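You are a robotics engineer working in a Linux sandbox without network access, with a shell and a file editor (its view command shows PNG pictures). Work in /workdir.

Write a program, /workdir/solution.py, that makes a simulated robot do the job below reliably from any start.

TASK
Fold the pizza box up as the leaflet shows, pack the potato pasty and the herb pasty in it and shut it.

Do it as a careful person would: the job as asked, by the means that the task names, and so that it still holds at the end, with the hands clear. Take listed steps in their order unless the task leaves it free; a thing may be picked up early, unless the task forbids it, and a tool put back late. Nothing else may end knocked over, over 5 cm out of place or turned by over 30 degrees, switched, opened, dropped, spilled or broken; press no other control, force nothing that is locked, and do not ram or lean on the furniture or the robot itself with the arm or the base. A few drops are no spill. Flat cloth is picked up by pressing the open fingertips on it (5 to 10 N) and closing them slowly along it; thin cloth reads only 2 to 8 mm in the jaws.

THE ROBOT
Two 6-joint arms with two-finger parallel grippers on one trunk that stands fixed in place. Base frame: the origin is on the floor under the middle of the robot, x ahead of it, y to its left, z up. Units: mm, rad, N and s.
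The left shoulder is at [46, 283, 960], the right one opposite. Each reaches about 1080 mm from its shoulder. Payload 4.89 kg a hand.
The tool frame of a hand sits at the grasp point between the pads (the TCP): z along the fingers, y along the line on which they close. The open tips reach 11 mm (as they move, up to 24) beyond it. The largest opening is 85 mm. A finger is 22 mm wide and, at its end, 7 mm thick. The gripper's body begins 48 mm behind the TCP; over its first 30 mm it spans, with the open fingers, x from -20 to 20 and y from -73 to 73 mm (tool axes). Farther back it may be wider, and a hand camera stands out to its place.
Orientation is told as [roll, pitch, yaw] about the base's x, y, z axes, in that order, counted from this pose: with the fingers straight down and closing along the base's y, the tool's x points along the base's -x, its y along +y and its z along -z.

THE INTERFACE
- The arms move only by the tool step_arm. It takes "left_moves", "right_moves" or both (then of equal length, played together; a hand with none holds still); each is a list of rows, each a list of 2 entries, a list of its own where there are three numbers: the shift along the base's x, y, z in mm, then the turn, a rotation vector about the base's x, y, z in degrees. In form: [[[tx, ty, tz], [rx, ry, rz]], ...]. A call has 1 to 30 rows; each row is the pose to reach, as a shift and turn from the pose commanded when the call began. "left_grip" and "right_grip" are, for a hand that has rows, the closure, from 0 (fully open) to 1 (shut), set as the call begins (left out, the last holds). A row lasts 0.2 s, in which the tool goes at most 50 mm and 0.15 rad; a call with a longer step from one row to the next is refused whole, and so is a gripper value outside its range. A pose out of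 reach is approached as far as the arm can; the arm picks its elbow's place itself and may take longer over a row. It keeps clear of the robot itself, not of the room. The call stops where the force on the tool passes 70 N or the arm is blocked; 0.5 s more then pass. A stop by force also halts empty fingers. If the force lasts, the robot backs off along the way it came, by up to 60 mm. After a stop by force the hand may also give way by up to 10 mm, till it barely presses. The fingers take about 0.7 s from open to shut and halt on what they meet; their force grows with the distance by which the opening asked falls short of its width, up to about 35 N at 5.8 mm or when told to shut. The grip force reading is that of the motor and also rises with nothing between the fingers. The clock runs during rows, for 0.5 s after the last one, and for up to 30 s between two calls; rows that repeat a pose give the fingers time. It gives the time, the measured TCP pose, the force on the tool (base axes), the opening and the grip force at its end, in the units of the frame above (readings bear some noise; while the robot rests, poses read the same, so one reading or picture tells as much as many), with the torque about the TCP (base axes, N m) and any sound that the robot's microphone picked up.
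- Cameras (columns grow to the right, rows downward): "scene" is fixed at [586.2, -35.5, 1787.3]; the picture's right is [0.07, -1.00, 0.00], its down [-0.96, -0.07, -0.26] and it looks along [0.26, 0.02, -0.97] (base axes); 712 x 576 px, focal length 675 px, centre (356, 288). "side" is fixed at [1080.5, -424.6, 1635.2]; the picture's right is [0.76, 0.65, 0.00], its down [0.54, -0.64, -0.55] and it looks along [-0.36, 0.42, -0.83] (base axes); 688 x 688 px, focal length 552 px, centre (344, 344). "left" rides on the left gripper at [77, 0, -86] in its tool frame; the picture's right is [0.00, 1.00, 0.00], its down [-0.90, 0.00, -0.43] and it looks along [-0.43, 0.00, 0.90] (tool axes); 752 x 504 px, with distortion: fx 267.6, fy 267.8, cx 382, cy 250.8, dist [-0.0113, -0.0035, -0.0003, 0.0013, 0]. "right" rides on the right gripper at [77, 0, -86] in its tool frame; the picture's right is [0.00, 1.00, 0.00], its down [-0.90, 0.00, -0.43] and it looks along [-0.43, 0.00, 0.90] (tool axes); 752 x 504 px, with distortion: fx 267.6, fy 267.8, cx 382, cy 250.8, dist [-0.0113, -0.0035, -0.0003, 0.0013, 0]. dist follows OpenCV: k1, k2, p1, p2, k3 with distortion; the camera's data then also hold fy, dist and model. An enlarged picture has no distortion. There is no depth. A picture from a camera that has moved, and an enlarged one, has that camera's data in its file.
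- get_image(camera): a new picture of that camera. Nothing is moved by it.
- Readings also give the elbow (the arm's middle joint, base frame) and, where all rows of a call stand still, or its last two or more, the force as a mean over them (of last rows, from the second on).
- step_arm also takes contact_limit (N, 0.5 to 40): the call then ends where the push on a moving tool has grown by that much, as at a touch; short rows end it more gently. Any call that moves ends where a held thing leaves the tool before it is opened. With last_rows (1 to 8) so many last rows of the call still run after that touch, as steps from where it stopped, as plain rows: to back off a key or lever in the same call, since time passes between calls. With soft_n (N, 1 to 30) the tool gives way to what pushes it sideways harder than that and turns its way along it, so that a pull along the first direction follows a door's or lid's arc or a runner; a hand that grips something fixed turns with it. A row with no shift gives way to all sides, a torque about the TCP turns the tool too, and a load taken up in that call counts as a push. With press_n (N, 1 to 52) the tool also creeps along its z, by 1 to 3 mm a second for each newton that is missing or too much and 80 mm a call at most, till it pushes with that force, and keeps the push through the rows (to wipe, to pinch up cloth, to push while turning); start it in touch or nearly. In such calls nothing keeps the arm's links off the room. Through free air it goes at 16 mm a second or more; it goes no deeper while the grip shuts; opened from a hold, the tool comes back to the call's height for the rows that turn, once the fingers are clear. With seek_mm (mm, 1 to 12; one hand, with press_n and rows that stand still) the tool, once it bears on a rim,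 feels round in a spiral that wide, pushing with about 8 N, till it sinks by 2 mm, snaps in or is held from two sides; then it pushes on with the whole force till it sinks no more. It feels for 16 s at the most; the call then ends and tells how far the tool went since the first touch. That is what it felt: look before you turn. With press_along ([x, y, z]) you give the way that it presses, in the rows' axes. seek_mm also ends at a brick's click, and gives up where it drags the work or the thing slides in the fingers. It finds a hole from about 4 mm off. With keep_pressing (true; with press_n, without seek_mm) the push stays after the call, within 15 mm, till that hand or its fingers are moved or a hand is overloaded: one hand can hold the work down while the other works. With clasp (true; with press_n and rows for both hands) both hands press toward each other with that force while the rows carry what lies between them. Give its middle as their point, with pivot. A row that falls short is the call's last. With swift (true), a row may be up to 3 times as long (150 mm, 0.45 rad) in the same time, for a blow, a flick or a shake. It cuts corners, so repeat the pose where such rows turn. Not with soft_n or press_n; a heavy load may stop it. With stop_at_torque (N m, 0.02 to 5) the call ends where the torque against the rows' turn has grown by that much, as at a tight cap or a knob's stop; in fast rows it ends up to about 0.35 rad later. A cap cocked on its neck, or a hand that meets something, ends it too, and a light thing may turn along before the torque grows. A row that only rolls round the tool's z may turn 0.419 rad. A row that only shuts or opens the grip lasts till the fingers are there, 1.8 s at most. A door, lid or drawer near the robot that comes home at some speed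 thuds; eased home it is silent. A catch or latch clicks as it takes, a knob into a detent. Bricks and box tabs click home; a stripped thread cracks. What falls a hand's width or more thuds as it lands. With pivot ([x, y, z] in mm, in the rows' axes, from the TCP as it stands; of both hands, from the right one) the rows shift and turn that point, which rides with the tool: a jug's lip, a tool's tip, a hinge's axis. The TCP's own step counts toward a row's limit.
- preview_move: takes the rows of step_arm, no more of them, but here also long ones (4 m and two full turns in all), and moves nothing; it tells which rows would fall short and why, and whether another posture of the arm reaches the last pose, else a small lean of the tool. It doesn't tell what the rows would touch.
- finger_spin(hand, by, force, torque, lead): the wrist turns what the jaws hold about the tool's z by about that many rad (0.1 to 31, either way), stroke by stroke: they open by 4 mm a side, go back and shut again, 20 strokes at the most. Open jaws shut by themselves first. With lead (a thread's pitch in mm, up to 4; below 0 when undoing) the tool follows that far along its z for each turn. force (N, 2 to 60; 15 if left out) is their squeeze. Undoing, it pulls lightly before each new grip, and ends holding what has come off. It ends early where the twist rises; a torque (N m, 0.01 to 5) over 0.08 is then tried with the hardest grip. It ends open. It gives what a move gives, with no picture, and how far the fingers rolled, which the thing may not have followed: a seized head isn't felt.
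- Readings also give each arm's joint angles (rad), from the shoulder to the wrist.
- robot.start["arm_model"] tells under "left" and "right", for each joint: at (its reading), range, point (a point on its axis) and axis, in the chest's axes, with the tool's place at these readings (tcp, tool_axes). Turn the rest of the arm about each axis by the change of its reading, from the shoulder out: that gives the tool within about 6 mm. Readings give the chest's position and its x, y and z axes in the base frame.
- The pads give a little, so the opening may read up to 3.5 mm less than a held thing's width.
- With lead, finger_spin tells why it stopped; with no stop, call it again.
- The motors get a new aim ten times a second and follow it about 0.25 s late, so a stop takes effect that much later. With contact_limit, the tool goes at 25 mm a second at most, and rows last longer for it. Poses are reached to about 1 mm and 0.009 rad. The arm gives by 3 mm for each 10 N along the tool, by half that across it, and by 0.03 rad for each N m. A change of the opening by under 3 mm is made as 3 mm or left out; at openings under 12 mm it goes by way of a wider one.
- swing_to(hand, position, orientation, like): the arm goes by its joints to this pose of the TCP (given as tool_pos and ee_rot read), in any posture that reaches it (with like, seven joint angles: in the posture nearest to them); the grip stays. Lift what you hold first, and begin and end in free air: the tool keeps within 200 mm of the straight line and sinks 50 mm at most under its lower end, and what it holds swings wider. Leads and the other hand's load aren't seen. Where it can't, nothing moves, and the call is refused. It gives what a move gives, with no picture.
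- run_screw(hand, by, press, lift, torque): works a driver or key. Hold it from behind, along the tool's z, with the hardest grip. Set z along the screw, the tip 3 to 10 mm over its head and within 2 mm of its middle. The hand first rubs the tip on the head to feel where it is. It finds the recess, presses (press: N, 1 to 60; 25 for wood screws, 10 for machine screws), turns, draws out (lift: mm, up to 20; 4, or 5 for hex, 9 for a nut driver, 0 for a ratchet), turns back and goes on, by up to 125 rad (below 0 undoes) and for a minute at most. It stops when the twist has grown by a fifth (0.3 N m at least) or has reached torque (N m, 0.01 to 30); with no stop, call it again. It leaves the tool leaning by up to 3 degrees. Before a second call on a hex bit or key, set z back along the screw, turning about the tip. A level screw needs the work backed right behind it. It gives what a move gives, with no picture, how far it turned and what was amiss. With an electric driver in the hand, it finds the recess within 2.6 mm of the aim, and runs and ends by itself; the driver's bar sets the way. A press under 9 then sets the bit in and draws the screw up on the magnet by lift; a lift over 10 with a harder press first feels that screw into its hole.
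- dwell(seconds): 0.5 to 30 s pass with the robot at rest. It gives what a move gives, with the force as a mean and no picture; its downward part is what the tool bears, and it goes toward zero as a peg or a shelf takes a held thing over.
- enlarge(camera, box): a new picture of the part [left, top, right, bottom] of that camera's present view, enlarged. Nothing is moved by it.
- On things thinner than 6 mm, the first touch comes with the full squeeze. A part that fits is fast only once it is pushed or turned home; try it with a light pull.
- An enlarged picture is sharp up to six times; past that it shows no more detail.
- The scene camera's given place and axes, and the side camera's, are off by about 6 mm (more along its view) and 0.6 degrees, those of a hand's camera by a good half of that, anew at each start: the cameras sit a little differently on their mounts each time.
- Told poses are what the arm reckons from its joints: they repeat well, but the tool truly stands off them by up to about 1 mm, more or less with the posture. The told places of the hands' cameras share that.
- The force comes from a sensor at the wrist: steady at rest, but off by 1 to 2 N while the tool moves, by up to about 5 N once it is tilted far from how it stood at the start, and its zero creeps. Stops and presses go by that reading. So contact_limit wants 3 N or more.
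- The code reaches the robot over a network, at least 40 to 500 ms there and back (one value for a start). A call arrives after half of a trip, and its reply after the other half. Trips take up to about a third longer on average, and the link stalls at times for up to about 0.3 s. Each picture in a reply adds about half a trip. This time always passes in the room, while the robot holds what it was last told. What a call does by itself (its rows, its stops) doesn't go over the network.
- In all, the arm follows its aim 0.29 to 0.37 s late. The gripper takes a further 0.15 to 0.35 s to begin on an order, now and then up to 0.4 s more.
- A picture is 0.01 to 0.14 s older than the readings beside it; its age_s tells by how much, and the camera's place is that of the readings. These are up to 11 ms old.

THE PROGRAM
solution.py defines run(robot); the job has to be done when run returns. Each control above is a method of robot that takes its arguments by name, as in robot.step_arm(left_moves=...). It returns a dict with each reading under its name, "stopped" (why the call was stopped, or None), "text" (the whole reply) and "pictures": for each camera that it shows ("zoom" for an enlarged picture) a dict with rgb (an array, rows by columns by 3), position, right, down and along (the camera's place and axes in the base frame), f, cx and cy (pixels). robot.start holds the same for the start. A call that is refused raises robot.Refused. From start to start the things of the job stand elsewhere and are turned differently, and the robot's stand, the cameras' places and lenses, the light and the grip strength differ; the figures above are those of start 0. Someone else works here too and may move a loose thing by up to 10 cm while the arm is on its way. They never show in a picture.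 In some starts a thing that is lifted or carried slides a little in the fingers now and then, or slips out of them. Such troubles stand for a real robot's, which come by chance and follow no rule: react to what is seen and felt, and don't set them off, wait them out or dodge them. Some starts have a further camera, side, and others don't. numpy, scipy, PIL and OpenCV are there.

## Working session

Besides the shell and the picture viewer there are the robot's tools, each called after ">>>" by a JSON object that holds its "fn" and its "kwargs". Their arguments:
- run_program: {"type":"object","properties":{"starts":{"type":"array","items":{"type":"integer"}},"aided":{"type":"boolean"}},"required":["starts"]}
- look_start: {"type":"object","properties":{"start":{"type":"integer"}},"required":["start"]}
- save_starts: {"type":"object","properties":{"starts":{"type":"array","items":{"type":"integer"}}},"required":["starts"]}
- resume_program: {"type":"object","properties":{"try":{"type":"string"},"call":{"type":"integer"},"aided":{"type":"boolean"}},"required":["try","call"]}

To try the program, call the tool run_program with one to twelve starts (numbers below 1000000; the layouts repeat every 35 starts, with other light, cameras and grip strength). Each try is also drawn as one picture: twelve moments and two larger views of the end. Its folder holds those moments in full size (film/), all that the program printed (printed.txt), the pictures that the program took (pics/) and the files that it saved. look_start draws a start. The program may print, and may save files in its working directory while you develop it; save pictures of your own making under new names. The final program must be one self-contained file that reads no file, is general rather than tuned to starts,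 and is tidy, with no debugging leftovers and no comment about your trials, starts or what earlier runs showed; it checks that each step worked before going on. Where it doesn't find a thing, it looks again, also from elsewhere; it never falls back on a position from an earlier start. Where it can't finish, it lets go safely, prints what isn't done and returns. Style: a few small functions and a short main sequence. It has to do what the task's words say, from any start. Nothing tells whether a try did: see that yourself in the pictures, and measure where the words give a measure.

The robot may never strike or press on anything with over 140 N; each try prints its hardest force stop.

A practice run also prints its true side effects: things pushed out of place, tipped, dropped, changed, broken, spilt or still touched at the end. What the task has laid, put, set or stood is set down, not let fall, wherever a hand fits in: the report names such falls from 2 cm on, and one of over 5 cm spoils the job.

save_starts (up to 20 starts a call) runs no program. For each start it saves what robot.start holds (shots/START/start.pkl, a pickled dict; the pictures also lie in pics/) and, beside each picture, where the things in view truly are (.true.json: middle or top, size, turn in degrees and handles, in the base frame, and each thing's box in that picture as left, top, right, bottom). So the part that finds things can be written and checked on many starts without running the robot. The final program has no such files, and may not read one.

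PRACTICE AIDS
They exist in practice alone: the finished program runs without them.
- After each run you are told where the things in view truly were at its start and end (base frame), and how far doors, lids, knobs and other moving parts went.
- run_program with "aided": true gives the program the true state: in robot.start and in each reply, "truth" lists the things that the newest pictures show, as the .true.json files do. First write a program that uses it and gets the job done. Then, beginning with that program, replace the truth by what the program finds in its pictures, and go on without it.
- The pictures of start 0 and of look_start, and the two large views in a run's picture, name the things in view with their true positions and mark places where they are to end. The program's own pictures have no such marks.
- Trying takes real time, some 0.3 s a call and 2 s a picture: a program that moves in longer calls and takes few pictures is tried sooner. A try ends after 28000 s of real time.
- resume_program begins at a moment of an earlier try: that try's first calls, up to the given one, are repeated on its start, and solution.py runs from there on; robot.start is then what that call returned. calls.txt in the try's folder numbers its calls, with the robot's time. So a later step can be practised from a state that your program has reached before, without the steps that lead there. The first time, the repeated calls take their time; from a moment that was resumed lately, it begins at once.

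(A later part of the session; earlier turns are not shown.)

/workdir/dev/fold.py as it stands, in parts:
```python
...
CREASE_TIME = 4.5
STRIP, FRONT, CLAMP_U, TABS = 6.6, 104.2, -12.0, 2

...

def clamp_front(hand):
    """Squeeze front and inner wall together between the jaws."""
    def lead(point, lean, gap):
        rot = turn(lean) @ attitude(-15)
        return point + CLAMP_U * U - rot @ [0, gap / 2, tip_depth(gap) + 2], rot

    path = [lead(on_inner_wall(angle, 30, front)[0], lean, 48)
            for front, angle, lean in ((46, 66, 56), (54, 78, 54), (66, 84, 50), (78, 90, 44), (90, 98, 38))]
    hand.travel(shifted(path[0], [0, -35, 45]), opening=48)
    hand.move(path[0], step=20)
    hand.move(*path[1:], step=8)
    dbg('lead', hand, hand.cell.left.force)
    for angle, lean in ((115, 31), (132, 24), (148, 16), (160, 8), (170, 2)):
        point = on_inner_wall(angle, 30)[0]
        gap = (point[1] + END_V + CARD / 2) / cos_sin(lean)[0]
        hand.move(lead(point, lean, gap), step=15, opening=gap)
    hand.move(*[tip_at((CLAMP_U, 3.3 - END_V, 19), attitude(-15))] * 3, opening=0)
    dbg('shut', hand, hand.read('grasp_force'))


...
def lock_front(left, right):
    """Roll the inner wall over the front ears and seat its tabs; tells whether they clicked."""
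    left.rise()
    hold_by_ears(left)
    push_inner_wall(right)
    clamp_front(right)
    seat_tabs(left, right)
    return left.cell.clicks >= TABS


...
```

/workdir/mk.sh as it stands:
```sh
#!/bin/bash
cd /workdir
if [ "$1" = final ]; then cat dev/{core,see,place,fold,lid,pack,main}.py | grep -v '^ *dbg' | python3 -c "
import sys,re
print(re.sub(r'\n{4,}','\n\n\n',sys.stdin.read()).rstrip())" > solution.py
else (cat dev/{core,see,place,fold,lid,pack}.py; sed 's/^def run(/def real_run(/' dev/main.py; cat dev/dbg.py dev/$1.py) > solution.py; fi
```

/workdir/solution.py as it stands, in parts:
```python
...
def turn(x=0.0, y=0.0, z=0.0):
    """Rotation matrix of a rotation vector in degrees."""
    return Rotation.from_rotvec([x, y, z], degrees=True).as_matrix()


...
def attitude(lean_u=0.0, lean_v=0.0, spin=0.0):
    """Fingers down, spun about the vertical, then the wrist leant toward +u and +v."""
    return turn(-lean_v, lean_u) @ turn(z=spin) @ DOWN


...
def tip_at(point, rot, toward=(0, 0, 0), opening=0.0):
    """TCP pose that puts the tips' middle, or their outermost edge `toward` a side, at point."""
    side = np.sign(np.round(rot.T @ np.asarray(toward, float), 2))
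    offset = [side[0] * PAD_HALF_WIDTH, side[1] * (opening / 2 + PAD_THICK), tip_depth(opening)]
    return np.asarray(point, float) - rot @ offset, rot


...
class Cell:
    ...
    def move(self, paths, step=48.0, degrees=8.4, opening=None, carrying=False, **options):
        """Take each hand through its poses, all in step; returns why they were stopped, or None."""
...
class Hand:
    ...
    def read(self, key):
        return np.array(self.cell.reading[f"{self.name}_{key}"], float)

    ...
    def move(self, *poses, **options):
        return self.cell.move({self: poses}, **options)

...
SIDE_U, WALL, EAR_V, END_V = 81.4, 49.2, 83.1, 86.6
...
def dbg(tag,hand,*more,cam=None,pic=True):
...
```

```bash
cd /workdir && cat dev/t12.py dev/dbg.py dev/main.py dev/full.py; cat runs/054*/printed.txt | head -60
```

```text
def main(robot):
    robot=watch(robot); cell=Cell(robot)
    cell.frame=Frame((682.1,172.14,740),-1.69)
    global PREC; PREC=1
    left,right=cell.left,cell.right
    def show(tag): dbg(tag,right,left.force,right.read('grasp_force'),'R',right.pose[0]+tip_depth(float(right.read('gripper_width')))*right.pose[1][:,2])
    print(robot.start['stopped']); show('now')
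    def lead(point, lean, gap):
        rot = turn(lean) @ attitude(-15)
        return point + CLAMP_U * U - rot @ [0, gap / 2, tip_depth(gap) + 2], rot
    hand=right
    for angle, lean in ((115, 31), (132, 24), (148, 16), (160, 8), (170, 2)):
        point = on_inner_wall(angle, 30)[0]
        gap = (point[1] + END_V + CARD / 2) / cos_sin(lean)[0]
        hand.move(lead(point, lean, gap), step=15, opening=gap); show(f'{angle} {gap:.0f}')
    hand.move(*[tip_at((CLAMP_U, 3.3 - END_V, 19), attitude(-15))] * 3, opening=0); show('shut')
    def at(lean,v=3.3,z=19): return tip_at((CLAMP_U, v - END_V, z), turn(lean)@attitude(-15))
    for k in range(3):
        hand.move(*[at(0,6)]*2,at(-6,6),at(-12,6),at(-12,6),opening=28); show('open')
        hand.move(*[at(-12,4)]*4,opening=0); show('shut')
        hand.move(at(-6),at(0),at(0),degrees=3); show('rolled')
        if hand.read('gripper_width')<13: break

np.set_printoptions(precision=1,suppress=True,linewidth=200)
TRUTH={}; PREC=0; LAST={}
def note(r):
    for t in r.get('truth',[]) or []: TRUTH[t['name']]=t
    return {t['name'] for t in r.get('truth',[]) or []}
SH={'left side':'Ls','right side':'Rs','left front ear':'Lfe','right front ear':'Rfe','left back ear':'Lbe','right back ear':'Rbe','front wall':'F','wall top':'T','inner wall':'I','back wall':'B','lid':'lid','left lid wing':'Lw','right lid wing':'Rw','lid flap':'flap'}
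def dbg(tag,hand,*more,cam=None,pic=True):
    c=hand.cell
    if cam not in c.robot.start['pictures']: cam=cam and 'scene'
    seen=note(c.robot.get_image(camera=cam or hand.name)) if pic else set()
    b=TRUTH.get('pizza box'); s=''
    if b and 'pizza box' in seen:
        s=f"box {((np.array(b['centre'])-c.frame.origin)@c.frame.axes).round().astype(int)} {b['yaw']:.0f}"+(f" tilt{b['tilt']}" if b['tilt'] else '')
    for k,v in SH.items():
        if 'pizza box '+k in seen and abs(TRUTH['pizza box '+k]['now']-LAST.get(k,0))>1.2:
            LAST[k]=TRUTH['pizza box '+k]['now']; s+=f" {v}={LAST[k]:.{PREC}f}"
    snd=[l for l in c.reading['text'].split('\n') if 'sound' in l or 'heard' in l]
    print(f"{c.reading['t']:.0f}s {tag}: e={hand.pose[0]-hand.target[0]} F={hand.force} w={hand.read('gripper_width')} {s}",*more)
def true_frame(cell):
    note(cell.robot.get_image(camera='scene'))
    b=TRUTH['pizza box']; a=[TRUTH[k]['axis'] for k in ('pizza box back wall','pizza box lid') if k in TRUTH][0]
    return Frame([b['centre'][0],b['centre'][1],740],(np.degrees(np.arctan2(a[1],a[0]))+b['yaw'])/2)
def dbg_blank(cell,blank,error,length,edge):
    b=TRUTH.get('pizza box')
    print(f"{cell.reading['t']:.0f}s blank",blank.origin,f"{blank.yaw:.1f}",'mount',error,'len',length,'edge',edge and round(edge,1),'true',b and (b['centre'],b['yaw']))

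def watch(robot):
    """record truth from every picture"""
    class W:
        def __getattr__(s,k): return getattr(robot,k)
        def step_arm(s,**k):
            r=robot.step_arm(**k)
            x=[f"{k}={v}" for k,v in r.items() if not k.startswith(('left','right','chest','stopped')) and k not in('stopped','text','t','truth','pictures')]
            h=r['text'].split('\n')[0]
            if r.get('heard') or (r['stopped'] and 'as much as was asked' not in r['stopped']): print(f"  {r['t']:.0f}s EXTRA",r.get('heard'),r['stopped'])
            return r
        def get_image(s,**k):
            r=robot.get_image(**k); note(r); return r
    note(robot.start)
    return W()

def dbg_trace(e):
    import traceback
    print('EXC',repr(e)[:300],[f"{f.name}:{f.lineno}" for f in traceback.extract_tb(e.__traceback__)][1:])
def run(robot):
    try: main(robot)
    except Exception as e: dbg_trace(e)

def zoom(cell,cam,point,half=45):
    p=cell.robot.get_image(camera=cam)['pictures'][cam]; c,r=project(p,cell.frame.point(point))
    h,w=p['rgb'].shape[:2]; c=int(np.clip(c,half*1.5,w-half*1.5)); r=int(np.clip(r,half,h-half))
    cell.robot.enlarge(camera=cam,box=[c-int(half*1.5),r-half,c+int(half*1.5),r+half])
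def dbg_pasties(cell,found):
    s=''
    for f in found:
        c=[TRUTH[n] for n in('potato pasty','herb pasty') if n in TRUTH]
        t=min(c,key=lambda t:np.linalg.norm(f.origin-t['centre'])) if c else None
        s+=f" {cell.frame.local(f.origin)[:2].astype(int)} {f.yaw:.0f}"+(f" ({t['name'][0]} err {(f.local(t['centre'])).round().astype(int)} {(f.yaw-t['yaw']+90)%180-90:.0f})" if t else '')
    print(f"{cell.reading['t']:.0f}s see",s)


# ---- The job

def let_go(cell):
    """Set down a pasty that is still held, and take both hands clear."""
    for hand in (cell.right, cell.left):
        hand.sync()
        if hand.read("grasp_force") > 2 and hand.read("gripper_width") > PASTY[1] - 10:
            hand.touches(-80 * UP, step=3)
        if hand.read("gripper_width") > 5:
            hand.move(*[hand.target] * 3, opening=min(FULL_OPEN, hand.read("gripper_width") + 10))
        hand.rise(100)
    park(cell)


def run(robot):
    cell = Cell(robot)
    to_do = [place_blank, fold_walls, fold_front, raise_back, fold_lid, pack, shut_lid, push_onto_table, park]
    try:
        while to_do:
            to_do[0](cell)
            to_do.pop(0)
        print("The box is folded, packed and shut.")
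    except (Trouble, robot.Refused) as trouble:
        dbg_trace(trouble)
        print(f"Stopped, as {trouble}. Not done:", ", ".join(step.__name__.replace("_", " ") for step in to_do))
        with contextlib.suppress(Trouble, robot.Refused):
            let_go(cell)
def mock_run(robot):
    global locate, pack_pasty, until_done, lid_is_down
    lid_is_down=lambda h,u,f=lid_is_down:f(h,u) or True
    locate=lambda cell,o,h,spot,l: cell.left.travel((np.array(spot,float),attitude()))
    pack_pasty=lambda *a:Frame((0,12,14))
    until_done=lambda f,*a:f(*a)
    cell=Cell(robot); cell.frame=true_frame(cell)
    for f in (fold_walls, fold_front, raise_back, fold_lid, pack, shut_lid, push_onto_table, park): f(cell)
def main(robot):
    real_run(watch(robot))
None
256s now: e=[0. 0. 0.] F=[-0.2 -0.6  3.2] w=48.8 box [-1  0  1] -2 Ls=91.7 Rs=91.8 Lfe=89.6 Rfe=89.6 Lbe=92.0 Rbe=92.5 F=85.4 T=76.2 I=23.8 [ 1.  -0.3  4.7] 0.6 R [-12.9 -71.6  37. ]
259s 115 42: e=[-0.   0.8  0.6] F=[-0.   0.7  3.6] w=41.2 box [-1  3  1] -1 Lbe=95.4 Rbe=95.7 T=88.1 I=28.9 [ 2.1 -0.3  6.1] 0.5 R [-12.5 -70.2  31.3]
261s 132 34: e=[-0.   2.   1.2] F=[0.1 4.4 4.7] w=35.2 box [-1  3  1] -1 T=84.3 I=46.5 [1.3 0.  6.3] 2.6 R [-12.6 -71.1  27.3]
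264s 148 26: e=[-0.   1.6  0.5] F=[1.1 3.6 3.1] w=26.8 box [-1  2  1] -1 F=87.8 T=88.2 I=58.6 [ 0.7 -0.2  6.6] 1.7 R [-12.5 -74.4  24.3]
266s 160 20: e=[-0.   1.3 -0.9] F=[1.2 3.1 1.5] w=20.5 box [-1  2  1] -1 Lbe=93.8 Rbe=94.5 T=94.2 I=64.3 [ 0.4 -0.2  6.4] 2.3 R [-12.5 -77.2  22.1]
269s 170 15: e=[-0.   1.7  0.3] F=[1.7 2.8 1.5] w=20.0 box [-2  0  1] -1 Lbe=92.2 Rbe=92.8 [0.1 0.  6.8] 15.0 R [-12.6 -78.9  22.9]
271s shut: e=[0.1 3.1 4. ] F=[-1.4  4.5  8.6] w=20.0 box [-1 -1  1] -1 [ 0.8 -0.3  6.4] 25.5 R [-11.9 -79.7  22.9]
274s open: e=[ 0.5  0.4 -0.5] F=[ 0.4 -3.1  0.6] w=29.5 box [-1  0  2] -1 F=90.1 T=92.4 I=66.6 [0.8 0.4 6.8] 3.5 R [-11.6 -80.   18.9]
277s shut: e=[0.6 0.8 1.6] F=[-0.7 -3.3  4.2] w=14.8 box [-1  5  2] 0 Lbe=94.8 Rbe=96.0 T=69.4 I=110.6 [1.4 0.2 7.7] 25.2 R [-11.3 -81.4  20.3]
281s rolled: e=[-0.2  1.5  0.5] F=[-0.7  3.7  2.3] w=9.5 box [-2  2  1] 0 Lbe=92.0 Rbe=92.8 [ 0.6 -1.1  8.1] 26.0 R [-12.2 -81.7  19.2]
```

```bash
cd /workdir && cat dev/pack.py dev/lid.py
```

```text
# ---- Packing

GRIP, WIDE, LET_GO = 50.0, 76.0, 59.0
SOFT_HOLD, FIRM_HOLD = 1.8, 4.0
PLACES, BACK_PLACE = (12.0, -14.0), 50.0
CARRY_LOW, CARRY_HIGH = 42.0, 66.0
ASIDE = (-40, -380, 260), attitude()


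def pasties_in(cell, picture, ground=BOARD):
    """The pasties in a picture, in the box's frame."""
    found = find_pasties(picture, TABLE_HEIGHT + ground + PASTY[2] / 2)
    dbg_pasties(cell, found)
    return [Frame(cell.frame.local(pasty.origin), (pasty.yaw - cell.frame.yaw + 90) % 180 - 90) for pasty in found]


def in_box(pasty):
    return np.abs(pasty.origin[:2]).max() < SIDE_U + 10


def astride(spot, height, rot, opening=GRIP):
    """TCP pose with the fingertips on both sides of a spot, their lowest corner at a height."""
    sag = np.abs(rot[2, :2]) @ [PAD_HALF_WIDTH, opening / 2 + PAD_THICK]
    return tip_at((spot[0], spot[1], height + sag), rot, opening=opening)


def grasp_spot(pasty, rot):
    """Where to aim the fingertips: leaning pads touch short of it."""
    return pasty.origin + 27 * rot[:, 2]


def outstretched(hand, point, lean, spin):
    away = hand.away(point)
    return turn(z=np.degrees(np.arctan2(away[1], away[0]))) @ attitude(-lean, 0, spin)


def go_over(hand, spot):
    """Go to where the hand's camera looks nearly straight down on a spot, however far off."""
    point = np.array([spot[0], spot[1], 170.0])
    away = hand.away(point)
    reach = np.linalg.norm(away)
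    place = point - max(0.0, 1 - 990 / reach) * away
    hand.travel(*[(place, outstretched(hand, point, min(lean_to_reach(reach), 36), spin)) for spin in (-20, -90)],
                opening=WIDE)


def search_pasty(cell):
    """The nearest pasty outside the box, by the scene camera or else by the right hand's."""
    hand = cell.right
    hand.travel(shifted(hand.target, (170 - hand.target[0][2]) * UP), ASIDE, opening=WIDE)
    for spot in (None, (120, -400), (250, -250), (120, -160), (150, -580), (-80, -220), (350, -450)):
        if spot:
            go_over(hand, spot)
        found = [p for p in pasties_in(cell, hand.picture() if spot else cell.picture("scene")) if not in_box(p)]
        if found:
            return min(found, key=lambda p: np.linalg.norm(hand.away(p.origin)))
    raise Trouble("a pasty was not found")


def grasp_attitude(hand, pasty):
    """The most upright attitude, closing across the pasty, in which the hand reaches it; or None."""
    away = hand.away(pasty.origin)
    spare = 5 * away / np.linalg.norm(away)
    yaws = sorted((yaw for yaw in pasty.yaw + np.array([-180, 0, 180]) if abs(yaw) < 115),
                  key=lambda yaw: np.linalg.norm(turn_between(hand.target[1], attitude(spin=yaw))))
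    rots = (turn(z=yaw) @ attitude(-lean) for lean in (0, 12, 24, 33) for yaw in yaws)
    return next((rot for rot in rots if hand.reaches(astride(grasp_spot(pasty, rot) + spare, 100, rot))), None)


def look_closely(hand, pasty):
    """Come down over a pasty, look by look; returns it (None if it is gone) and the attitude to take it in."""
    boxed = in_box(pasty)
    for height in (100, 60, 60, 60):
        rot = grasp_attitude(hand, pasty)
        if rot is None:
            go_over(hand, pasty.origin)
        else:
            hand.travel(astride(pasty.origin, height + 20 * boxed, rot), opening=WIDE)
        seen = [p for p in pasties_in(hand.cell, hand.picture(), CARD if boxed else BOARD) if in_box(p) == boxed]
        before, pasty = pasty, min(seen, key=lambda p: np.linalg.norm(pasty.local(p.origin)), default=None)
        if pasty is None:
            break
        turned = (pasty.yaw - before.yaw + 90) % 180 - 90
        if height < 100 and np.linalg.norm(before.local(pasty.origin)[:2]) < 7 and abs(turned) < 6:
            return pasty, None if rot is None else turn(z=turned) @ rot
    return None, None


def draw_nearer(hand, pasty):
    """Hook a pasty that is too far off to be taken and draw it along the board."""
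    away = hand.away(pasty.origin)
    across, by = pasty.axes[:, 1] * np.sign(pasty.axes[:, 1] @ away), np.clip(np.linalg.norm(away) - 880, 30, 75)
    behind = pasty.origin + (PASTY[1] / 2 + 27) * across
    poses = (astride(behind, BOARD + 3, outstretched(hand, behind, lean, -160), 0) for lean in (30, 40, 50, 58))
    start = next((pose for pose in poses if hand.reaches(shifted(pose, 4 * across + 35 * UP))), None)
    if start is None:
        raise Trouble("a pasty is out of reach")
    end = shifted(start, -(by + 20) * across)
    hand.travel(shifted(start, 110 * UP - 60 * across), shifted(start, 35 * UP), opening=0)
    hand.move(start, end, step=10)
    dbg('drawn', hand)
    hand.move(shifted(end, 10 * across), shifted(end, 100 * UP))
    go_over(hand, pasty.origin - by * across)
    return Frame(pasty.origin - by * across, pasty.yaw)


def draw_clear(hand, pasty, rot):
    """Straddle a pasty from an end and draw it aside if the other one is in a finger's way; tells whether it was."""
    picture, outward = hand.picture(), hand.away(pasty.origin) @ pasty.axes[:, 0]

    def is_pastry(along, across):
        spots = pasty.point(level_grid((PAD_HALF_WIDTH, 3), 1.0) + [along, across, 0])
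        return np.median(yellowness(colours_at(picture, hand.cell.frame.point(spots)))) > 0.505

    side = next((side for side in (1, -1) if is_pastry(0, 47 * side)), None)
    if side is None or in_box(pasty):
        return False
    end = min((-72, 72), key=lambda end: (is_pastry(end, 40 * side), end * outward))
    spots = pasty.point([(end, -2 * side, 0), (0, -2 * side, 0), (0, -30 * side, 0), (0, -27 * side, 0)])
    hand.move(astride(spots[0], 45, rot, LET_GO), opening=LET_GO)
    hand.move(*[astride(spot, BOARD + 4, rot, LET_GO) for spot in spots], step=10)
    dbg('drawn clear', hand)
    hand.rise(60)
    return True


def grip_softly(hand):
    """Close a little further each time, in short strokes as a long one dents; a pasty that gives is held lightly."""
    hand.move(*[hand.target] * 3, opening=PASTY[1] + 2)
    dbg('probed', hand, hand.read('grasp_force'), pic=False)
    if hand.read("grasp_force") > 3:
        return False
    for opening in PASTY[1] - np.arange(1.5, 5.1, 0.7):
        if hand.move(*[hand.target] * 3, opening=opening, carrying=True):
            hand.cell.wait(1)
        dbg('gripped', hand, round(opening, 1), hand.read('grasp_force'), pic=False)
        gives = hand.read("gripper_width") < PASTY[1] - 1
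        if hand.read("grasp_force") > (SOFT_HOLD if gives else FIRM_HOLD):
            return True
        hand.move(*[hand.target] * 2, opening=min(hand.read("gripper_width"), PASTY[1]) + 3)
    return False


def take(hand, pasty, rot):
    """Grip a pasty softly, just above whatever it lies on, and lift it a little."""
    wide, highest = (LET_GO + 2, CARD + 5) if in_box(pasty) else (WIDE, BOARD + 5)

    def at(height, opening=wide):
        return astride(grasp_spot(pasty, rot), height, rot, opening)

    hand.move(at(58), at(40), opening=wide)
    hand.feel(-46 * UP, "what the pasty lies on", step=3)
    ground = hand.target[0][2] - at(0)[0][2]
    dbg('felt', hand, round(ground, 1), pic=False)
    if ground < highest:
        hand.move(at(ground + 2, GRIP))
        if grip_softly(hand) and not hand.move(at(ground + 6, GRIP), at(CARRY_LOW, GRIP), step=12, carrying=True):
            return True
        hand.move(*[hand.target] * 2, opening=wide)
    hand.move(at(100))
    return False


def offset_in_hand(hand):
    """How far along u the held pasty sits off the middle of the jaws."""
    frame, (place, rot) = hand.cell.frame, hand.pose
    middle = place + tip_depth(GRIP) * rot[:, 2] + (PASTY[2] / 2 - 3 - PAD_HALF_WIDTH * abs(rot[2, 0])) * UP
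    held = measure_pasty(hand.picture(), Frame(frame.point(middle), frame.yaw))
    dbg_pasties(hand.cell, [held] if held else [])
    if held is None or abs(held.yaw - frame.yaw) > 10:
        return -16 * rot[0, 2]
    return np.clip(frame.local(held.origin)[0] - middle[0], -30, 30)


def put(hand, v):
    """Carry the pasty low to the box and set it down on the floor, unless it slips out on the way."""
    (u_from, v_from, _), grasp = hand.target
    rot = attitude(-np.degrees(np.arcsin(abs(grasp[2, 0]))))
    path = [shifted(hand.target, min(0, -175 - v_from) * V), astride((0, -175), CARRY_LOW, rot),
            astride((0, -155), CARRY_HIGH, rot)]
    if max(abs(u_from), abs(v_from)) < 150:
        path = [shifted(hand.target, (CARRY_HIGH - CARRY_LOW) * UP)]
    lost = hand.move(*path, astride((0, -40), CARRY_HIGH, rot), step=30, carrying=True)
    if not lost:
        spot = (-offset_in_hand(hand), v)
        lost = hand.move(astride(spot, CARRY_HIGH, rot), astride(spot, 14, rot), step=15, carrying=True)
    if not lost:
        hand.shift(-13 * UP, contact_limit=3, step=2, carrying=True)
    dbg('set', hand, lost, hand.target[0], hand.read('grasp_force'), pic=False)
    hand.move(*[shifted(hand.target, UP)] * 3, opening=LET_GO)
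    hand.rise(90)


def look_into_box(hand):
    """The pasties that lie in the box, the foremost first."""
    hand.travel(shifted(hand.target, (150 - hand.target[0][2]) * UP), ((20, 0, 150), attitude()), opening=85)
    return sorted(filter(in_box, pasties_in(hand.cell, hand.picture(), CARD)), key=lambda p: p.origin[1])


def pack_pasty(cell, number):
    """Bring one more pasty to its place on the box's floor; returns where it is seen to lie."""
    hand, v, pasty = cell.right, PLACES[number], None
    for _ in range(8):
        pasty, rot = look_closely(hand, pasty or search_pasty(cell))
        if pasty and rot is None:
            pasty = draw_nearer(hand, pasty)
        elif pasty and not draw_clear(hand, pasty, rot) and take(hand, pasty, rot):
            put(hand, v)
            packed = look_into_box(hand)
            pasty = packed[0] if len(packed) > number else None
            if pasty and np.all(np.abs([pasty.origin[0], pasty.origin[1] - v, pasty.yaw]) < [17, 14, 20]):
                return pasty
    raise Trouble("a pasty could not be packed")


def push_back(hand, pasty):
    """Push the first pasty to the back of the box, to make room for the second."""
    start, end = (tip_at((pasty.origin[0], v - PASTY[1] / 2, CARD + 3), attitude(), V)
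                  for v in (pasty.origin[1] - 14, BACK_PLACE))
    hand.travel(shifted(start, 70 * UP), opening=0)
    hand.move(shifted(start, 25 * UP))
    hand.move(start, end, shifted(end, -6 * V), step=10)
    hand.rise()


def pack(cell):
    """The right hand packs both pasties while the left one steadies the box by a side wall."""
    left = cell.left
    steady = tip_at((SIDE_U, 66, WALL + 14), attitude(12, 30, -135))
    cell.right.travel(shifted(cell.right.target, [0, -80, 30]), ASIDE)
    left.travel(shifted(left.target, 90 * UP), shifted(steady, [0, 0, 130]), opening=0)
    left.move(steady)
    left.press(12, "the side wall's top")
    dbg('steady', left, cam='side')
    push_back(cell.right, pack_pasty(cell, 0))
    pack_pasty(cell, 1)
    left.rise(150)




# ---- Back wall and lid

STRADDLE, PUSH_AT, WINGS_CLEAR = 50.0, 116.0, 59.0


def raised(pose, back, lid=0.0):
    """Where a pose on the flat lid gets to when the back wall's and the lid's creases are folded."""
    for v, angle in ((END_V + WALL, lid), (END_V, back)):
        hinge = np.array([0, v, CARD / 2])
        pose = hinge + turn(angle) @ (pose[0] - hinge), turn(angle) @ pose[1]
    return pose


def slide_tray(cell, by):
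    """Draw the box along the table under the right hand's fingertips, which then keep holding it."""
    hand = cell.right
    hand.pin(attitude(0, -20), 0, 10, 22)
    hand.move(shifted(hand.target, by), step=15, press_n=22, press_along=[0, 0, -1])
    hand.move(*[hand.target] * 5, press_n=45, press_along=[0, 0, -1], keep_pressing=True)
    cell.frame = Frame(cell.frame.point(0.9 * np.array(by)), cell.frame.yaw)
    dbg('slid', hand)


def locate(cell, outline, height, spot, least):
    """Correct the box's frame by one of its outlines, seen from the left hand."""
    frame, hand = cell.frame, cell.left
    for aside in (0, 40, -40):
        hand.travel((np.add(spot, [aside, 0, abs(aside)]), attitude()), opening=0)
        found, _, length = fit_outline([hand.picture()], Frame(frame.origin + height * UP, frame.yaw), outline,
                                       doubt=MOUNT_DOUBT / 20)
        dbg_blank(cell, found, _, length, None)
        if length > least:
            cell.frame = Frame(found.origin - height * UP, found.yaw)
            return
    raise Trouble("the box is not where it was left")


def lift_lid(hand):
    lift_from_below(hand, 1, -116, 112, 92, attitude(-30))
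    spring = hand.hold_and_leave(1, shifted(hand.target, [0, 95, -25]), shifted(hand.target, [-30, 95, -25]), step=20)
    dbg('BACK', hand, spring, cam='side')
    hand.travel(tip_at((-150, 300, 170), attitude()))
    return np.linalg.norm(spring) > 0.6


def raise_back(cell):
    """Fold the back wall up, with the lid on it."""
    left, right = cell.left, cell.right
    left.travel(tip_at((-100, 200, 170), attitude()))
    slide_tray(cell, [0, -80, 0])
    until_done(lift_lid, left)
    right.rise()


def fold_lid(cell):
    """Fold the flap so far that it stays square, the wings less: their spring will hold the lid shut."""
    left, right = cell.left, cell.right
    rot = attitude(0, -35, 90)
    descent = [tip_at(raised(((0, 196, 11), rot), back)[0], rot, -UP) for back in np.linspace(64, 0, 9)]
    right.travel(shifted(descent[0], -30 * V), opening=0)
    right.move(*descent, step=12)
    right.press(40, "the lid")
    dbg('lid pinned', right, cam='side')
    locate(cell, OUTLINE[OUTLINE[:, 1] > 140], 0, (20, 300, 170), 150)
    until_done(fold_panel, left, np.array([-WING_U, 215, CARD / 2]), -U, WING, 102)
    left.travel(tip_at((0, 300, 120), attitude()))
    until_done(fold_panel, left, np.array([WING_U, 215, CARD / 2]), U, WING, 102)
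    left.travel(tip_at((30, 330, 110), attitude()))
    until_done(fold_panel, left, np.array([0, END_V + WALL + LID, CARD / 2]), V, FLAP, 170)
    left.travel(tip_at((0, 380, 120), attitude(0, 20, -90)))
    right.rise()
    dbg('lid folded', right, cam='side')


def on_lid(ajar, u, along, depth):
    """Point `along` the lid from its hinge and `depth` below it, with the back wall upright."""
    return np.array([u, END_V, CARD / 2 + WALL]) + turn(-ajar) @ [0, -along, -depth]


def straddling(point, rot):
    """TCP pose that puts the leading corner of the nearer of two parted fingers at a point."""
    return point - rot @ [-PAD_HALF_WIDTH, -STRADDLE / 2, tip_depth(STRADDLE)], rot


def over_lid(ajar, u):
    """One finger on top of the lid at u, the other lower down, beside the far wing."""
    return straddling(on_lid(ajar, u, PUSH_AT, -CARD / 2), attitude(8, -6, -118))


def beside_wing(ajar, u):
    return tip_at(on_lid(ajar, u, PUSH_AT + 4, 25), attitude(-12, -22), U)


def swing_lid(cell):
    """Bring the lid over the box, until its wings are just above the side walls."""
    left, right = cell.left, cell.right
    rot, end = attitude(0, 20, -90), np.array([63, END_V + WALL + LID, 0])
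    steady = tip_at((0, -81.5, WALL + 14), attitude(0, -22, 90), V)
    path = [straddling(raised((end, rot), back)[0] + 18 * rot[:, 2], rot) for back in np.linspace(12, 68, 9)]
    path += [straddling(raised((end - 18 * V, rot), back)[0], rot) for back in (75, 82, 90)]
    for share in np.linspace(0, 1, 6)[1:]:
        ajar, along = (1 - share) * np.array([90, LID - 18]) + share * np.array([WINGS_CLEAR, PUSH_AT])
        path.append(straddling(on_lid(ajar, 63, along, -CARD / 2), blend(path[0], over_lid(0, 0), share)[1]))
    right.travel(shifted(steady, 70 * UP), opening=0)
    right.move(steady)
    right.press(20, "the front wall's top")
    left.travel(shifted(path[0], [0, 40, 130]), shifted(path[0], 30 * V), opening=STRADDLE)
    left.move(*path)
    dbg('swung', left, right.force, cam='side')
    right.rise(30)


def on_shut_lid(hand, u, v, above=0.0):
    point = np.array([u, v, WALL + CARD / 2 + above])
    return tip_at(point, reaching(hand, point), -UP)


def lid_is_down(hand, u):
    """Feel for the lid at u; tells whether it is there, level with the walls."""
    hand.move(*[on_shut_lid(hand, u, 0, 50)] * 4)
    touched = hand.touches(-58 * UP)
    gap = hand.target[0][2] - on_shut_lid(hand, u, 0)[0][2]
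    dbg('LID', hand, touched, round(gap, 1), cam='side')
    hand.rise(60)
    return touched and gap < 5


def press_lid_down(hand):
    """Press the lid down and let it go; tells whether it stays there."""
    hand.travel(shifted(hand.target, 60 * UP), on_shut_lid(hand, 0, -58, 60))
    hand.move(on_shut_lid(hand, 0, -58, 16), step=15)
    hand.move(*[on_shut_lid(hand, 0, -58)] * 3, on_shut_lid(hand, 0, -58, 12), step=3)
    dbg('pressed', hand, cam='side')
    return lid_is_down(hand, 0)


def shut_lid(cell):
    """Push both wings in, guide them between the side walls and press the lid down."""
    left, right = cell.left, cell.right
    swing_lid(cell)
    right.travel(shifted(beside_wing(WINGS_CLEAR, -125), -80 * V), beside_wing(WINGS_CLEAR, -112))
    dbg('beside', right, left.force, cam='side')
    cell.move({left: [over_lid(WINGS_CLEAR, 58), over_lid(WINGS_CLEAR, 29)],
               right: [beside_wing(WINGS_CLEAR, -100), beside_wing(WINGS_CLEAR, -73.5)]}, step=6)
    dbg('wings in', left, left.force, right.force, cam='side')
    arc = np.linspace(WINGS_CLEAR, 33, 11)[1:]
    cell.move({left: [over_lid(a, 29) for a in arc], right: [beside_wing(a, -73.5) for a in arc]})
    dbg('lowered', left, left.force, right.force, cam='side')
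    cell.move({left: [over_lid(33, 55)], right: [beside_wing(33, -98)]}, step=8)
    dbg('wings free', left, left.force, right.force, cam='side')
    left.move(*[over_lid(a, 55) for a in np.linspace(33, 2, 11)[1:]])
    dbg('down', left, cam='side')
    left.rise(60)
    left.travel(tip_at((50, 250, 200), attitude(0, 0, -90)))
    until_done(press_lid_down, right)


def push_onto_table(cell):
    """Slide the box in from the table's edge."""
    hand = cell.right
    start = tip_at((-SIDE_U - 12, 12, 14), attitude(-12), U)
    hand.travel(shifted(start, [-10, 0, 100]))
    hand.move(start)
    hand.move(shifted(start, 65 * U), shifted(start, 55 * U), step=10)
    hand.rise()
    dbg('pushed', hand, cam='side')
    hand.travel(on_shut_lid(hand, SIDE_U + 22, 0, 70))
    if not lid_is_down(hand, SIDE_U + 22):
        raise Trouble("the shut box was not felt in its place")
```

```bash
cd /workdir && cat dev/see.py dev/place.py
```

```text
# ---- Seeing

# The blank, in its own frame: origin under the floor's middle, u across, v toward the lid.
CARD = 3.0
SIDE_U, WALL, EAR_V, END_V = 81.4, 49.2, 83.1, 86.6
WING_U, WING, LID, FLAP = 77.0, 40.0, 162.8, 41.0
HALF_OUTLINE = [(0, -190.8), (28.5, -190.8), (31, -193.8), (61, -193.8), (63.5, -190.8), (75.5, -190.8),
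                (79, -143), (85, -144.5), (118, -144.5), (128.7, -124), (128.7, -85), (130.6, -85),
                (130.6, 85), (128.7, 85), (128.7, 118), (118, 139), (84, 139), (84, 143), (92.7, 148),
                (102, 157.7), (110, 170), (118, 186.5), (118, 276), (78.5, 293), (78.5, 298.5),
                (72, 300), (60, 340), (0, 340)]
OUTLINE = np.array(HALF_OUTLINE + [(-u, v) for u, v in HALF_OUTLINE[-2:0:-1]], float)
PASTY, BOARD = np.array([109.0, 52.0, 22.0]), 12.0
TABLE_HEIGHT = 740.0
TABLE_COLOUR = np.array([95.0, 125.0, 110.0])
MOUNT_DOUBT = np.array([3.5, 3.5, 3.5, 0.4, 0.4, 0.4])
MAP_STEP = 2.0
MAP_X, MAP_Y = np.arange(400, 1300, MAP_STEP), np.arange(-700, 800, MAP_STEP)


def warmth(colours):
    """Above 0 for card, wood and pastry, below 0 for the green table, about 0 for grey things."""
    return (colours[..., 0] - colours[..., 1]) / (colours[..., 0] + colours[..., 1] + 40.0)


def is_table(colours):
    return (warmth(colours) < -0.05) & (colours[..., 1] > 0.96 * colours[..., 2])


def balanced(picture):
    """The picture, smoothed and with its colour cast taken out by way of the table's colour."""
    image = cv2.GaussianBlur(np.asarray(picture["rgb"], np.float32), (0, 0), 0.7)
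    table = image[(warmth(image) < -0.06) & (image[..., 1] > 0.93 * image[..., 2])]
    if len(table) > 2000:
        gains = TABLE_COLOUR / np.median(table, 0)
        image *= gains / gains[1]
    return {**picture, "rgb": image}


def camera_axes(picture):
    return np.array([picture["right"], picture["down"], picture["along"]], float).T


def remounted(picture, error):
    """The picture with its camera shifted (mm) and turned (degrees) along the camera's own axes."""
    axes = camera_axes(picture)
    right, down, along = (axes @ turn(*error[3:])).T
    return {**picture, "position": picture["position"] + axes @ error[:3],
            "right": right, "down": down, "along": along}


def project(picture, points):
    x, y, depth = np.moveaxis((points - np.array(picture["position"])) @ camera_axes(picture), -1, 0)
    x, y = x / np.maximum(depth, 1.0), y / np.maximum(depth, 1.0)
    if picture.get("dist") is not None:
        k1, k2, p1, p2, k3 = picture["dist"]
        r2 = np.minimum(x * x + y * y, 4.0)
        gain = 1 + k1 * r2 + k2 * r2 ** 2 + k3 * r2 ** 3
        x, y = (x * gain + 2 * p1 * x * y + p2 * (r2 + 2 * x * x),
                y * gain + p1 * (r2 + 2 * y * y) + 2 * p2 * x * y)
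    return picture["cx"] + picture["f"] * x - 0.5, picture["cy"] + picture.get("fy", picture["f"]) * y - 0.5


def colours_at(picture, points):
    """The picture's colours at a 2-D array of points in space; black outside the picture."""
    columns, rows = project(picture, points)
    return cv2.remap(picture["rgb"], columns.astype(np.float32), rows.astype(np.float32), cv2.INTER_LINEAR)


def top_view(picture, height):
    return colours_at(picture, np.stack(np.broadcast_arrays(MAP_X[:, None], MAP_Y, height), -1))


def outline_samples(outline, spacing=5.0):
    """Points along an outline that runs anticlockwise, with their outward normals."""
    points, normals = [], []
    for a, b in zip(outline, np.roll(outline, -1, 0)):
        length = np.linalg.norm(b - a)
        for along in np.arange(3.0, length - 2.0, spacing):
            points.append([*(a + (b - a) * along / length), 0.0])
            normals.append([(b - a)[1] / length, (a - b)[0] / length, 0.0])
    return np.array(points), np.array(normals)


def search_blank(picture):
    """Rough pose of the flat blank: card inside its outline and table around it."""
    view = top_view(picture, TABLE_HEIGHT)[::2, ::2]
    table, card = (np.pad(m.astype(np.float32), 100) for m in (is_table(view), warmth(view) > 0.05))
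    best = (-np.inf, None)
    for yaw in range(-180, 180, 4):
        inside = np.zeros((201, 201), np.float32)
        corners = OUTLINE @ turn(z=yaw)[:2, :2].T / (2 * MAP_STEP) + 100
        cv2.fillPoly(inside, [np.round(corners[:, ::-1]).astype(np.int32)], 1)
        rim = cv2.dilate(inside, np.ones((9, 9))) - inside
        score = (cv2.matchTemplate(table, rim / rim.sum() - 3 * inside / inside.sum(), cv2.TM_CCORR)
                 + cv2.matchTemplate(card, 0.5 * inside / inside.sum(), cv2.TM_CCORR))
        row, column = np.unravel_index(score.argmax(), score.shape)
        if score[row, column] > best[0]:
            best = score[row, column], Frame((MAP_X[2 * row], MAP_Y[2 * column], TABLE_HEIGHT), yaw)
    return best[1]


def edge_equations(picture, frame, outline, thickness, reach):
    """How far the card's edges lie off the outline, and how pose and camera errors would explain it."""
    points, normals = outline_samples(outline)
    spots, ways = frame.point(points), normals @ frame.axes.T
    spots[:, 2] += thickness * (np.sum(ways * (picture["position"] - spots), 1) < 0)
    colours = colours_at(picture, spots[:, None] + np.linspace(-reach, reach, 49)[:, None] * ways[:, None])
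    red = colours[..., 0] - colours[..., 1]
    halfway = (red[:, :4].mean(1) + red[:, -4:].mean(1)) / 2
    offsets = ((red > halfway[:, None]).mean(1) * 2 - 1) * reach
    usable = (warmth(colours[:, :4]).min(1) > 0.04) & is_table(colours[:, -4:]).all(1)
    rays, axes = spots - picture["position"], camera_axes(picture)
    across = ways - UP * (np.sum(ways * rays, 1) / rays[:, 2])[:, None]
    terms = np.c_[ways[:, :2], np.radians(np.cross(spots - frame.origin, ways)[:, 2]),
                  -across @ axes, -np.radians(np.cross(rays, across) @ axes)]
    return np.c_[terms, offsets][usable]


def fit_outline(pictures, frame, outline=OUTLINE, thickness=CARD, doubt=MOUNT_DOUBT):
    """Refine a pose and the camera's mount on the card's edges; also returns the length that agrees."""
    error = np.zeros(6)
    for reach in (18.0, 10.0, 6.0, 5.0):
        rows = np.vstack([edge_equations(remounted(picture, error), frame, outline, thickness, reach)
                          for picture in pictures])
        step, weights = np.zeros(9), np.ones(len(rows))
        prior = np.diag(np.r_[0.02, 0.02, 0.05, 1.5 / doubt])
        for _ in range(8):
            system = np.vstack([rows * weights[:, None], np.c_[prior, -prior @ np.r_[0, 0, 0, error]]])
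            step = np.linalg.lstsq(system[:, :9], system[:, 9], rcond=None)[0]
            misses = rows[:, :9] @ step - rows[:, 9]
            weights = 1 / np.hypot(1, misses * 6 / reach)
        frame, error = Frame(frame.origin + [*step[:2], 0], frame.yaw + step[2]), error + step[3:]
    return frame, error, 5.0 * np.sum(np.abs(misses) < 2.0) / len(pictures)


def table_edge(picture):
    """x of the table's near edge, or None."""
    view = top_view(picture, TABLE_HEIGHT)
    table = ndimage.binary_opening(is_table(view), iterations=3)
    first = table.argmax(0)
    starts = MAP_X[first[(first > 4) & (view[first - 4, np.arange(len(first))].sum(1) > 0)]]
    agreed = starts[np.sum(np.abs(starts[:, None] - starts) <= MAP_STEP, 1) > 40]
    return np.mean(agreed[agreed < agreed.min() + 12]) - MAP_STEP / 2 if len(agreed) else None


def yellowness(colours):
    """High for pastry, lower for wood and card; everything else counts as card."""
    return np.maximum(np.log((colours[..., 1] + 25) / (colours[..., 2] + 25)) * (warmth(colours) > 0.04), 0.36)


def level_grid(half, step):
    return np.stack(np.broadcast_arrays(*np.ix_(*[np.arange(-n, n + 1, step) for n in half]), 0.0), -1)


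def measure_pasty(picture, rough):
    """Middle and turn of the yellow patch at a place, if it has a pasty's size; else None."""
    grid = level_grid((84, 54), 1.0)
    yellow = ndimage.gaussian_filter(yellowness(colours_at(picture, rough.point(grid))), 1.5)
    radius = np.linalg.norm(grid / (PASTY / 2), axis=-1)
    inside = np.median(yellow[radius < 0.8])
    for around in np.quantile(yellow[np.abs(radius - 1.45) < 0.15], [0.6, 0.8, 0.95]):
        patches = ndimage.binary_fill_holes(yellow > around + min(0.5 * (inside - around), 0.07))
        patches = ndimage.label(ndimage.binary_opening(patches, np.ones((3, 3)), iterations=7))[0]
        if inside > max(0.485, around + 0.05) and patches[84, 54]:
            points = grid[patches == patches[84, 54]]
            spread, axes = np.linalg.eigh(np.cov(points[:, :2].T))
            width, length = 4 * np.sqrt(spread)
            if 100 < length < 130 and 44 < width < 72:
                return Frame(rough.point(points.mean(0)), rough.yaw + np.degrees(np.arctan(axes[1, 1] / axes[0, 1])))
    return None


def find_pasties(picture, height):
    """The pasties in a picture: ovals of a deeper yellow than all around them."""
    yellow = np.minimum(yellowness(top_view(picture, height)), 0.6).astype(np.float32)
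    yaws, scores = np.arange(-90, 90, 10), []
    for yaw in yaws:
        local = level_grid((70, 70), MAP_STEP) @ turn(z=yaw)
        inside, outer = (np.linalg.norm(local / (PASTY / 2 + more), axis=-1) < 1 for more in (0, 12))
        rim = outer & ~inside
        scores.append(cv2.filter2D(yellow, -1, inside / inside.sum() - rim / rim.sum()))
    best, found = np.max(scores, 0), []
    for row, column in np.argwhere((best == ndimage.maximum_filter(best, 21)) & (best > 0.04)):
        yaw = yaws[np.argmax([score[row, column] for score in scores])]
        pasty = measure_pasty(picture, Frame((MAP_X[row], MAP_Y[column], height), yaw))
        if pasty and all(np.linalg.norm(other.local(pasty.origin)) > 30 for other in found):
            found.append(pasty)
    return found




# ---- Bringing the blank to the table's edge

# The blank is folded with its near side over the table's edge, where a finger gets under it.
WORK_Y, FROM_EDGE = 170.0, 52.0
LOOKOUTS = ((WORK_Y, 240), (WORK_Y - 70, 330), (WORK_Y + 70, 330))


def lean_to_reach(distance):
    """How far the wrist has to lean toward the shoulder for the fingers to get so far from it."""
    return np.degrees(np.arcsin(np.clip((distance - 830) / 300, 0, 0.75)))


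def reaching(hand, point):
    away = hand.away(point)[:2]
    return attitude(*(-lean_to_reach(np.linalg.norm(away)) * away / np.linalg.norm(away)))


def park(cell):
    """Both hands up and aside, out of the cameras' way."""
    cell.frame = Frame()
    cell.travel({hand: [((hand.aim[0][0], hand.aim[0][1], 1000), hand.aim[1]), ((500, y, 1020), attitude())]
                 for hand, y in ((cell.left, 450), (cell.right, -350))})


def view_from(hand, x, y, height, spin=0.0):
    """A picture from the hand's camera, with the hand at a place over the table."""
    place = np.array([x, y, TABLE_HEIGHT + height])
    hand.cell.frame = Frame()
    hand.travel((place, attitude()), *[(place, attitude(spin=spin))] * 2, opening=0)
    return hand.picture()


def survey(cell):
    """Calibrate the left hand's camera on the blank, seen from three sides, and find the table's edge."""
    rough = table_edge(cell.picture("scene")) or table_edge(cell.left.picture())
    if rough is None:
        raise Trouble("the table was not found")
    for y, height in LOOKOUTS:
        pictures = [view_from(cell.left, rough + 100, y, height, spin) for spin in (90, -90, 0)]
        blank, error, length = fit_outline(pictures, search_blank(pictures[-1]))
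        edge = table_edge(remounted(pictures[-1], error))
        dbg_blank(cell, blank, error, length, edge)
        if length > 600 and edge is not None and abs(edge - rough) < 40:
            cell.left.mount_error, cell.edge = error, edge
            return blank
    raise Trouble("the flat box was not found")


def find_blank(cell):
    for y, height in LOOKOUTS:
        picture = view_from(cell.left, cell.edge + 100, y, height)
        blank, _, length = fit_outline([picture], search_blank(picture), doubt=MOUNT_DOUBT / 20)
        dbg_blank(cell, blank, _, length, None)
        if length > 450:
            return blank
    raise Trouble("the flat box was not found")


def drag(cell, start, goal):
    """Slide the blank under two fingertips, by a detour: it turns only while it travels, and so it clears the board."""
    on_lid = next((v for v in (230, 200, 170) if start.point((30, v, 0))[0] > cell.edge + 30), 140)
    spots, way = {cell.left: (30, on_lid, CARD), cell.right: (0, -60, CARD)}, goal.origin - start.origin
    stages = [Frame(start.origin + share * way + (1 - abs(2 * share - 1)) * 60 * V,
                    start.yaw + share * (goal.yaw - start.yaw)) for share in np.linspace(0, 1, 7)]
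    paths = {}
    for hand, spot in spots.items():
        points = [frame.point(spot) for frame in stages]
        rot = min((reaching(hand, point) for point in points), key=lambda r: -r[2, 2])
        paths[hand] = [tip_at(point + 3 * UP, rot, -UP) for point in points]
    press = {"press_n": 18, "press_along": [0, 0, -1]}
    cell.travel({hand: [shifted(path[0], 70 * UP)] for hand, path in paths.items()}, opening=0)
    cell.move({hand: path[:1] for hand, path in paths.items()}, step=25)
    cell.move({hand: path[:1] * 7 for hand, path in paths.items()}, **press)
    cell.move({hand: path[1:] for hand, path in paths.items()}, step=24, **press)
    dbg('dragged', cell.left, cell.right.force, pic=False)
    cell.move({hand: [shifted(path[-1], 90 * UP), shifted(path[-1], [0, aside, 160])]
               for (hand, path), aside in zip(paths.items(), (0, -200))})
    cell.left.sync()
    cell.right.sync()


def place_blank(cell):
    """Bring the blank to the table's edge, square to it and between the arms."""
    park(cell)
    blank, ends = survey(cell), [(0, -190, 0), (0, 280, 0)]
    goal = Frame((cell.edge + FROM_EDGE, WORK_Y, TABLE_HEIGHT))
    for _ in range(8):
        drag(cell, blank, Frame(goal.origin - 5 * U))
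        blank = find_blank(cell)
        misses = blank.point(ends) - goal.point(ends)
        if np.all(np.abs(misses[:, :2] + [2, 0]) < [[7, 20], [12, 20]]):
            cell.frame = blank
            return
    raise Trouble("the flat box would not slide to the table's edge")
```

```bash
cd /workdir && grep -h " shut:" runs/03[579]*/printed.txt | cut -c1-150; grep -h -c "eased" runs/03[79]*/printed.txt; ls runs | tail -30
```

```text
279s shut: e=[-0.1  0.1  2.1] F=[-0.5  0.3  5.3] w=9.2 box [-1  1  1] 0 Lfe=90 Rfe=90 F=90 T=69 I=111 18.5
256s shut: e=[0.3 0.3 3.1] F=[-0.9  0.4  6.4] w=9.2 box [-2  1  1] -1 Lfe=90 Rfe=90 Rbe=93 F=90 T=66 I=114 36.6
280s shut: e=[ 0.8 -0.2  2.9] F=[-1.5 -1.3  6. ] w=9.7 box [ 2 -1  1] -1 Lfe=90 Rfe=90 F=90 T=70 I=110 20.4
292s shut: e=[-0.2  0.2  1.9] F=[ 0.3 -0.   3.4] w=9.1 box [-3  0  1] 1 Lfe=90 Rfe=90 Lbe=92 F=90 T=66 I=114 24.8
263s shut: e=[-0.9  1.5  4.3] F=[-1.9  2.1  6.4] w=15.2 box [-1  0  1] 1 Lfe=90 Rfe=90 F=89 T=77 I=93 21.8
248s shut: e=[-0.2 -0.6  2. ] F=[-0.9  1.2  4.8] w=9.1 box [-1  0  1] 1 Lfe=90 Rfe=90 Lbe=90 F=90 T=66 I=114 35.3
304s shut: e=[-0.1 -0.2  2. ] F=[-0.2  4.8  5.1] w=9.2 box [1 0 1] -1 Lfe=90 Rfe=90 Lbe=92 Rbe=89 F=90 T=62 I=117 42.7
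283s shut: e=[-0.2 -0.4  1.1] F=[-1.5 -1.1  1.6] w=9.2 box [-4  0  2] 1 Lfe=90 Rfe=90 F=90 T=64 I=116 35.0
274s shut: e=[0.6 0.2 2.4] F=[-0.2  0.3  3.6] w=9.2 box [0 1 1] -1 Lfe=90 Rfe=90 Lbe=94 F=90 T=70 I=110 36.3
277s shut: e=[0.2 0.2 3.7] F=[-2.7 -0.8  7.8] w=9.2 box [-3  1  1] 0 Lfe=90 Rfe=90 F=90 T=70 I=110 23.6
223s shut: e=[-0.7  1.1  2.3] F=[-0.5  1.4  4.9] w=9.2 box [-2  1  1] 0 Lfe=90 Rfe=90 Lbe=93 F=90 T=60 I=120 27.3
260s shut: e=[-0.1  0.1  2.6] F=[-1.8  1.8  4.5] w=9.1 box [-1  0  2] 1 Lfe=90 Rfe=90 F=90 T=69 I=111 34.9
291s shut: e=[0.  1.9 4.1] F=[-0.1  3.9  6.4] w=14.0 box [-2  0  1] 1 Lfe=90 Rfe=90 Rbe=92 F=89 T=73 I=98 25.1
276s shut: e=[0.3 0.  3.2] F=[-2.7 -0.8  6. ] w=9.5 box [0 0 1] -1 Lfe=90 Rfe=90 F=90 T=70 I=110 21.3
252s shut: e=[ 0.2 -0.3  3.1] F=[-0.9 -0.2  5.4] w=9.6 box [-1  0  1] 0 Lfe=90 Rfe=90 Lbe=90 Rbe=91 F=90 T=70 I=110 19.4
245s shut: e=[-0.5  0.2  3.1] F=[-2.7 -1.   7. ] w=9.2 box [-3  1  1] -1 Lfe=90 Rfe=90 F=90 T=66 I=114 28.8
235s shut: e=[-0.4  1.   3.2] F=[-1.   1.1  6.1] w=14.0 box [-2 -1  1] 2 Lfe=90 Rfe=90 F=89 T=73 I=98 20.0
290s shut: e=[0.1 1.1 3.5] F=[-0.   2.9  5.5] w=13.3 box [2 0 1] -2 Lbe=91 Rbe=89 F=89 T=72 I=102 18.6
1
1
1
1
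3
1
1
1
1
1
1
1
1
1
1
1
044_start16
044_start36
044_start37
044_start38
044_start4
044_start47
044_start5
044_start54
044_start7
045_start14
046_start12
046_start15
046_start38
046_start44
046_start45
046_start49
046_start5
046_start51
046_start53
046_start71
046_start72
046_start78
047_start78
048_start78
049_start45
050_start78
051_start78
052_start78
053_start78
054_start78
```

```bash
cd /workdir && python3 - <<'E'
import re
p='dev/fold.py'; s=open(p).read()
old='''    hand.move(*[tip_at((CLAMP_U, 3.3 - END_V, 19), attitude(-15))] * 3, opening=0)
    dbg('shut', hand, hand.read('grasp_force'))
'''
new='''    hand.move(*[around_front(0)] * 3, opening=0)
    dbg('shut', hand, hand.read('grasp_force'))


def free_tabs(hand):
    """Tabs that have caught on the floor keep the jaws apart: squeeze again with a slant and rock upright."""
    for _ in range(3):
        if hand.read("gripper_width") > JAMMED:
            hand.move(*[around_front(lean, 6) for lean in (0, 0, -6, -12, -12)], opening=28)
            hand.move(*[around_front(-12, 4)] * 4, opening=0)
            hand.move(*map(around_front, (-6, 0, 0)), degrees=3)
            dbg('rocked', hand, hand.read('grasp_force'))
'''
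assert old in s; s=s.replace(old,new)
old='''def clamp_front(hand):'''
new='''def around_front(lean, inward=3.3):
    return tip_at((CLAMP_U, inward - END_V, 19), turn(lean) @ attitude(-15))


def clamp_front(hand):'''
s=s.replace(old,new)
s=s.replace('''    clamp_front(right)
''','''    clamp_front(right)
    free_tabs(right)
''')
s=s.replace('STRIP, FRONT, CLAMP_U, TABS = 6.6, 104.2, -12.0, 2','STRIP, FRONT, CLAMP_U, JAMMED, TABS = 6.6, 104.2, -12.0, 16.5, 2')
open(p,'w').write(s)
E
./mk.sh full; D=2 python3 dev/mock.py 620 170 730 170 2>&1 | tail -15; ./mk.sh final; python3 dev/lint.py; python3 -m py_compile solution.py; grep -c dbg solution.py; awk 'length>120' solution.py; wc -l solution.py; cp solution.py dev/final_055.py
```

```text
  File "/workdir/solution.py", line 1296, in mock_run
    for f in (fold_walls, fold_front, raise_back, fold_lid, pack, shut_lid, push_onto_table, park): f(cell)
                                                                                                    ~^^^^^^
  File "/workdir/solution.py", line 854, in fold_lid
    until_done(fold_panel, left, np.array([WING_U, 215, CARD / 2]), U, WING, 102)
    ~~~~~~~~~~^^^^^^^^^^^^^^^^^^^^^^^^^^^^^^^^^^^^^^^^^^^^^^^^^^^^^^^^^^^^^^^^^^^
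  File "/workdir/solution.py", line 1294, in <lambda>
    until_done=lambda f,*a:f(*a)
                           ~^^^^
  File "/workdir/solution.py", line 593, in fold_panel
    prise_up(hand, hinge, outward, length, rot)
    ~~~~~~~~^^^^^^^^^^^^^^^^^^^^^^^^^^^^^^^^^^^
  File "/workdir/solution.py", line 584, in prise_up
    raise Trouble("a panel would not come up from the table")
solution.Trouble: a panel would not come up from the table
0
1168 solution.py
```

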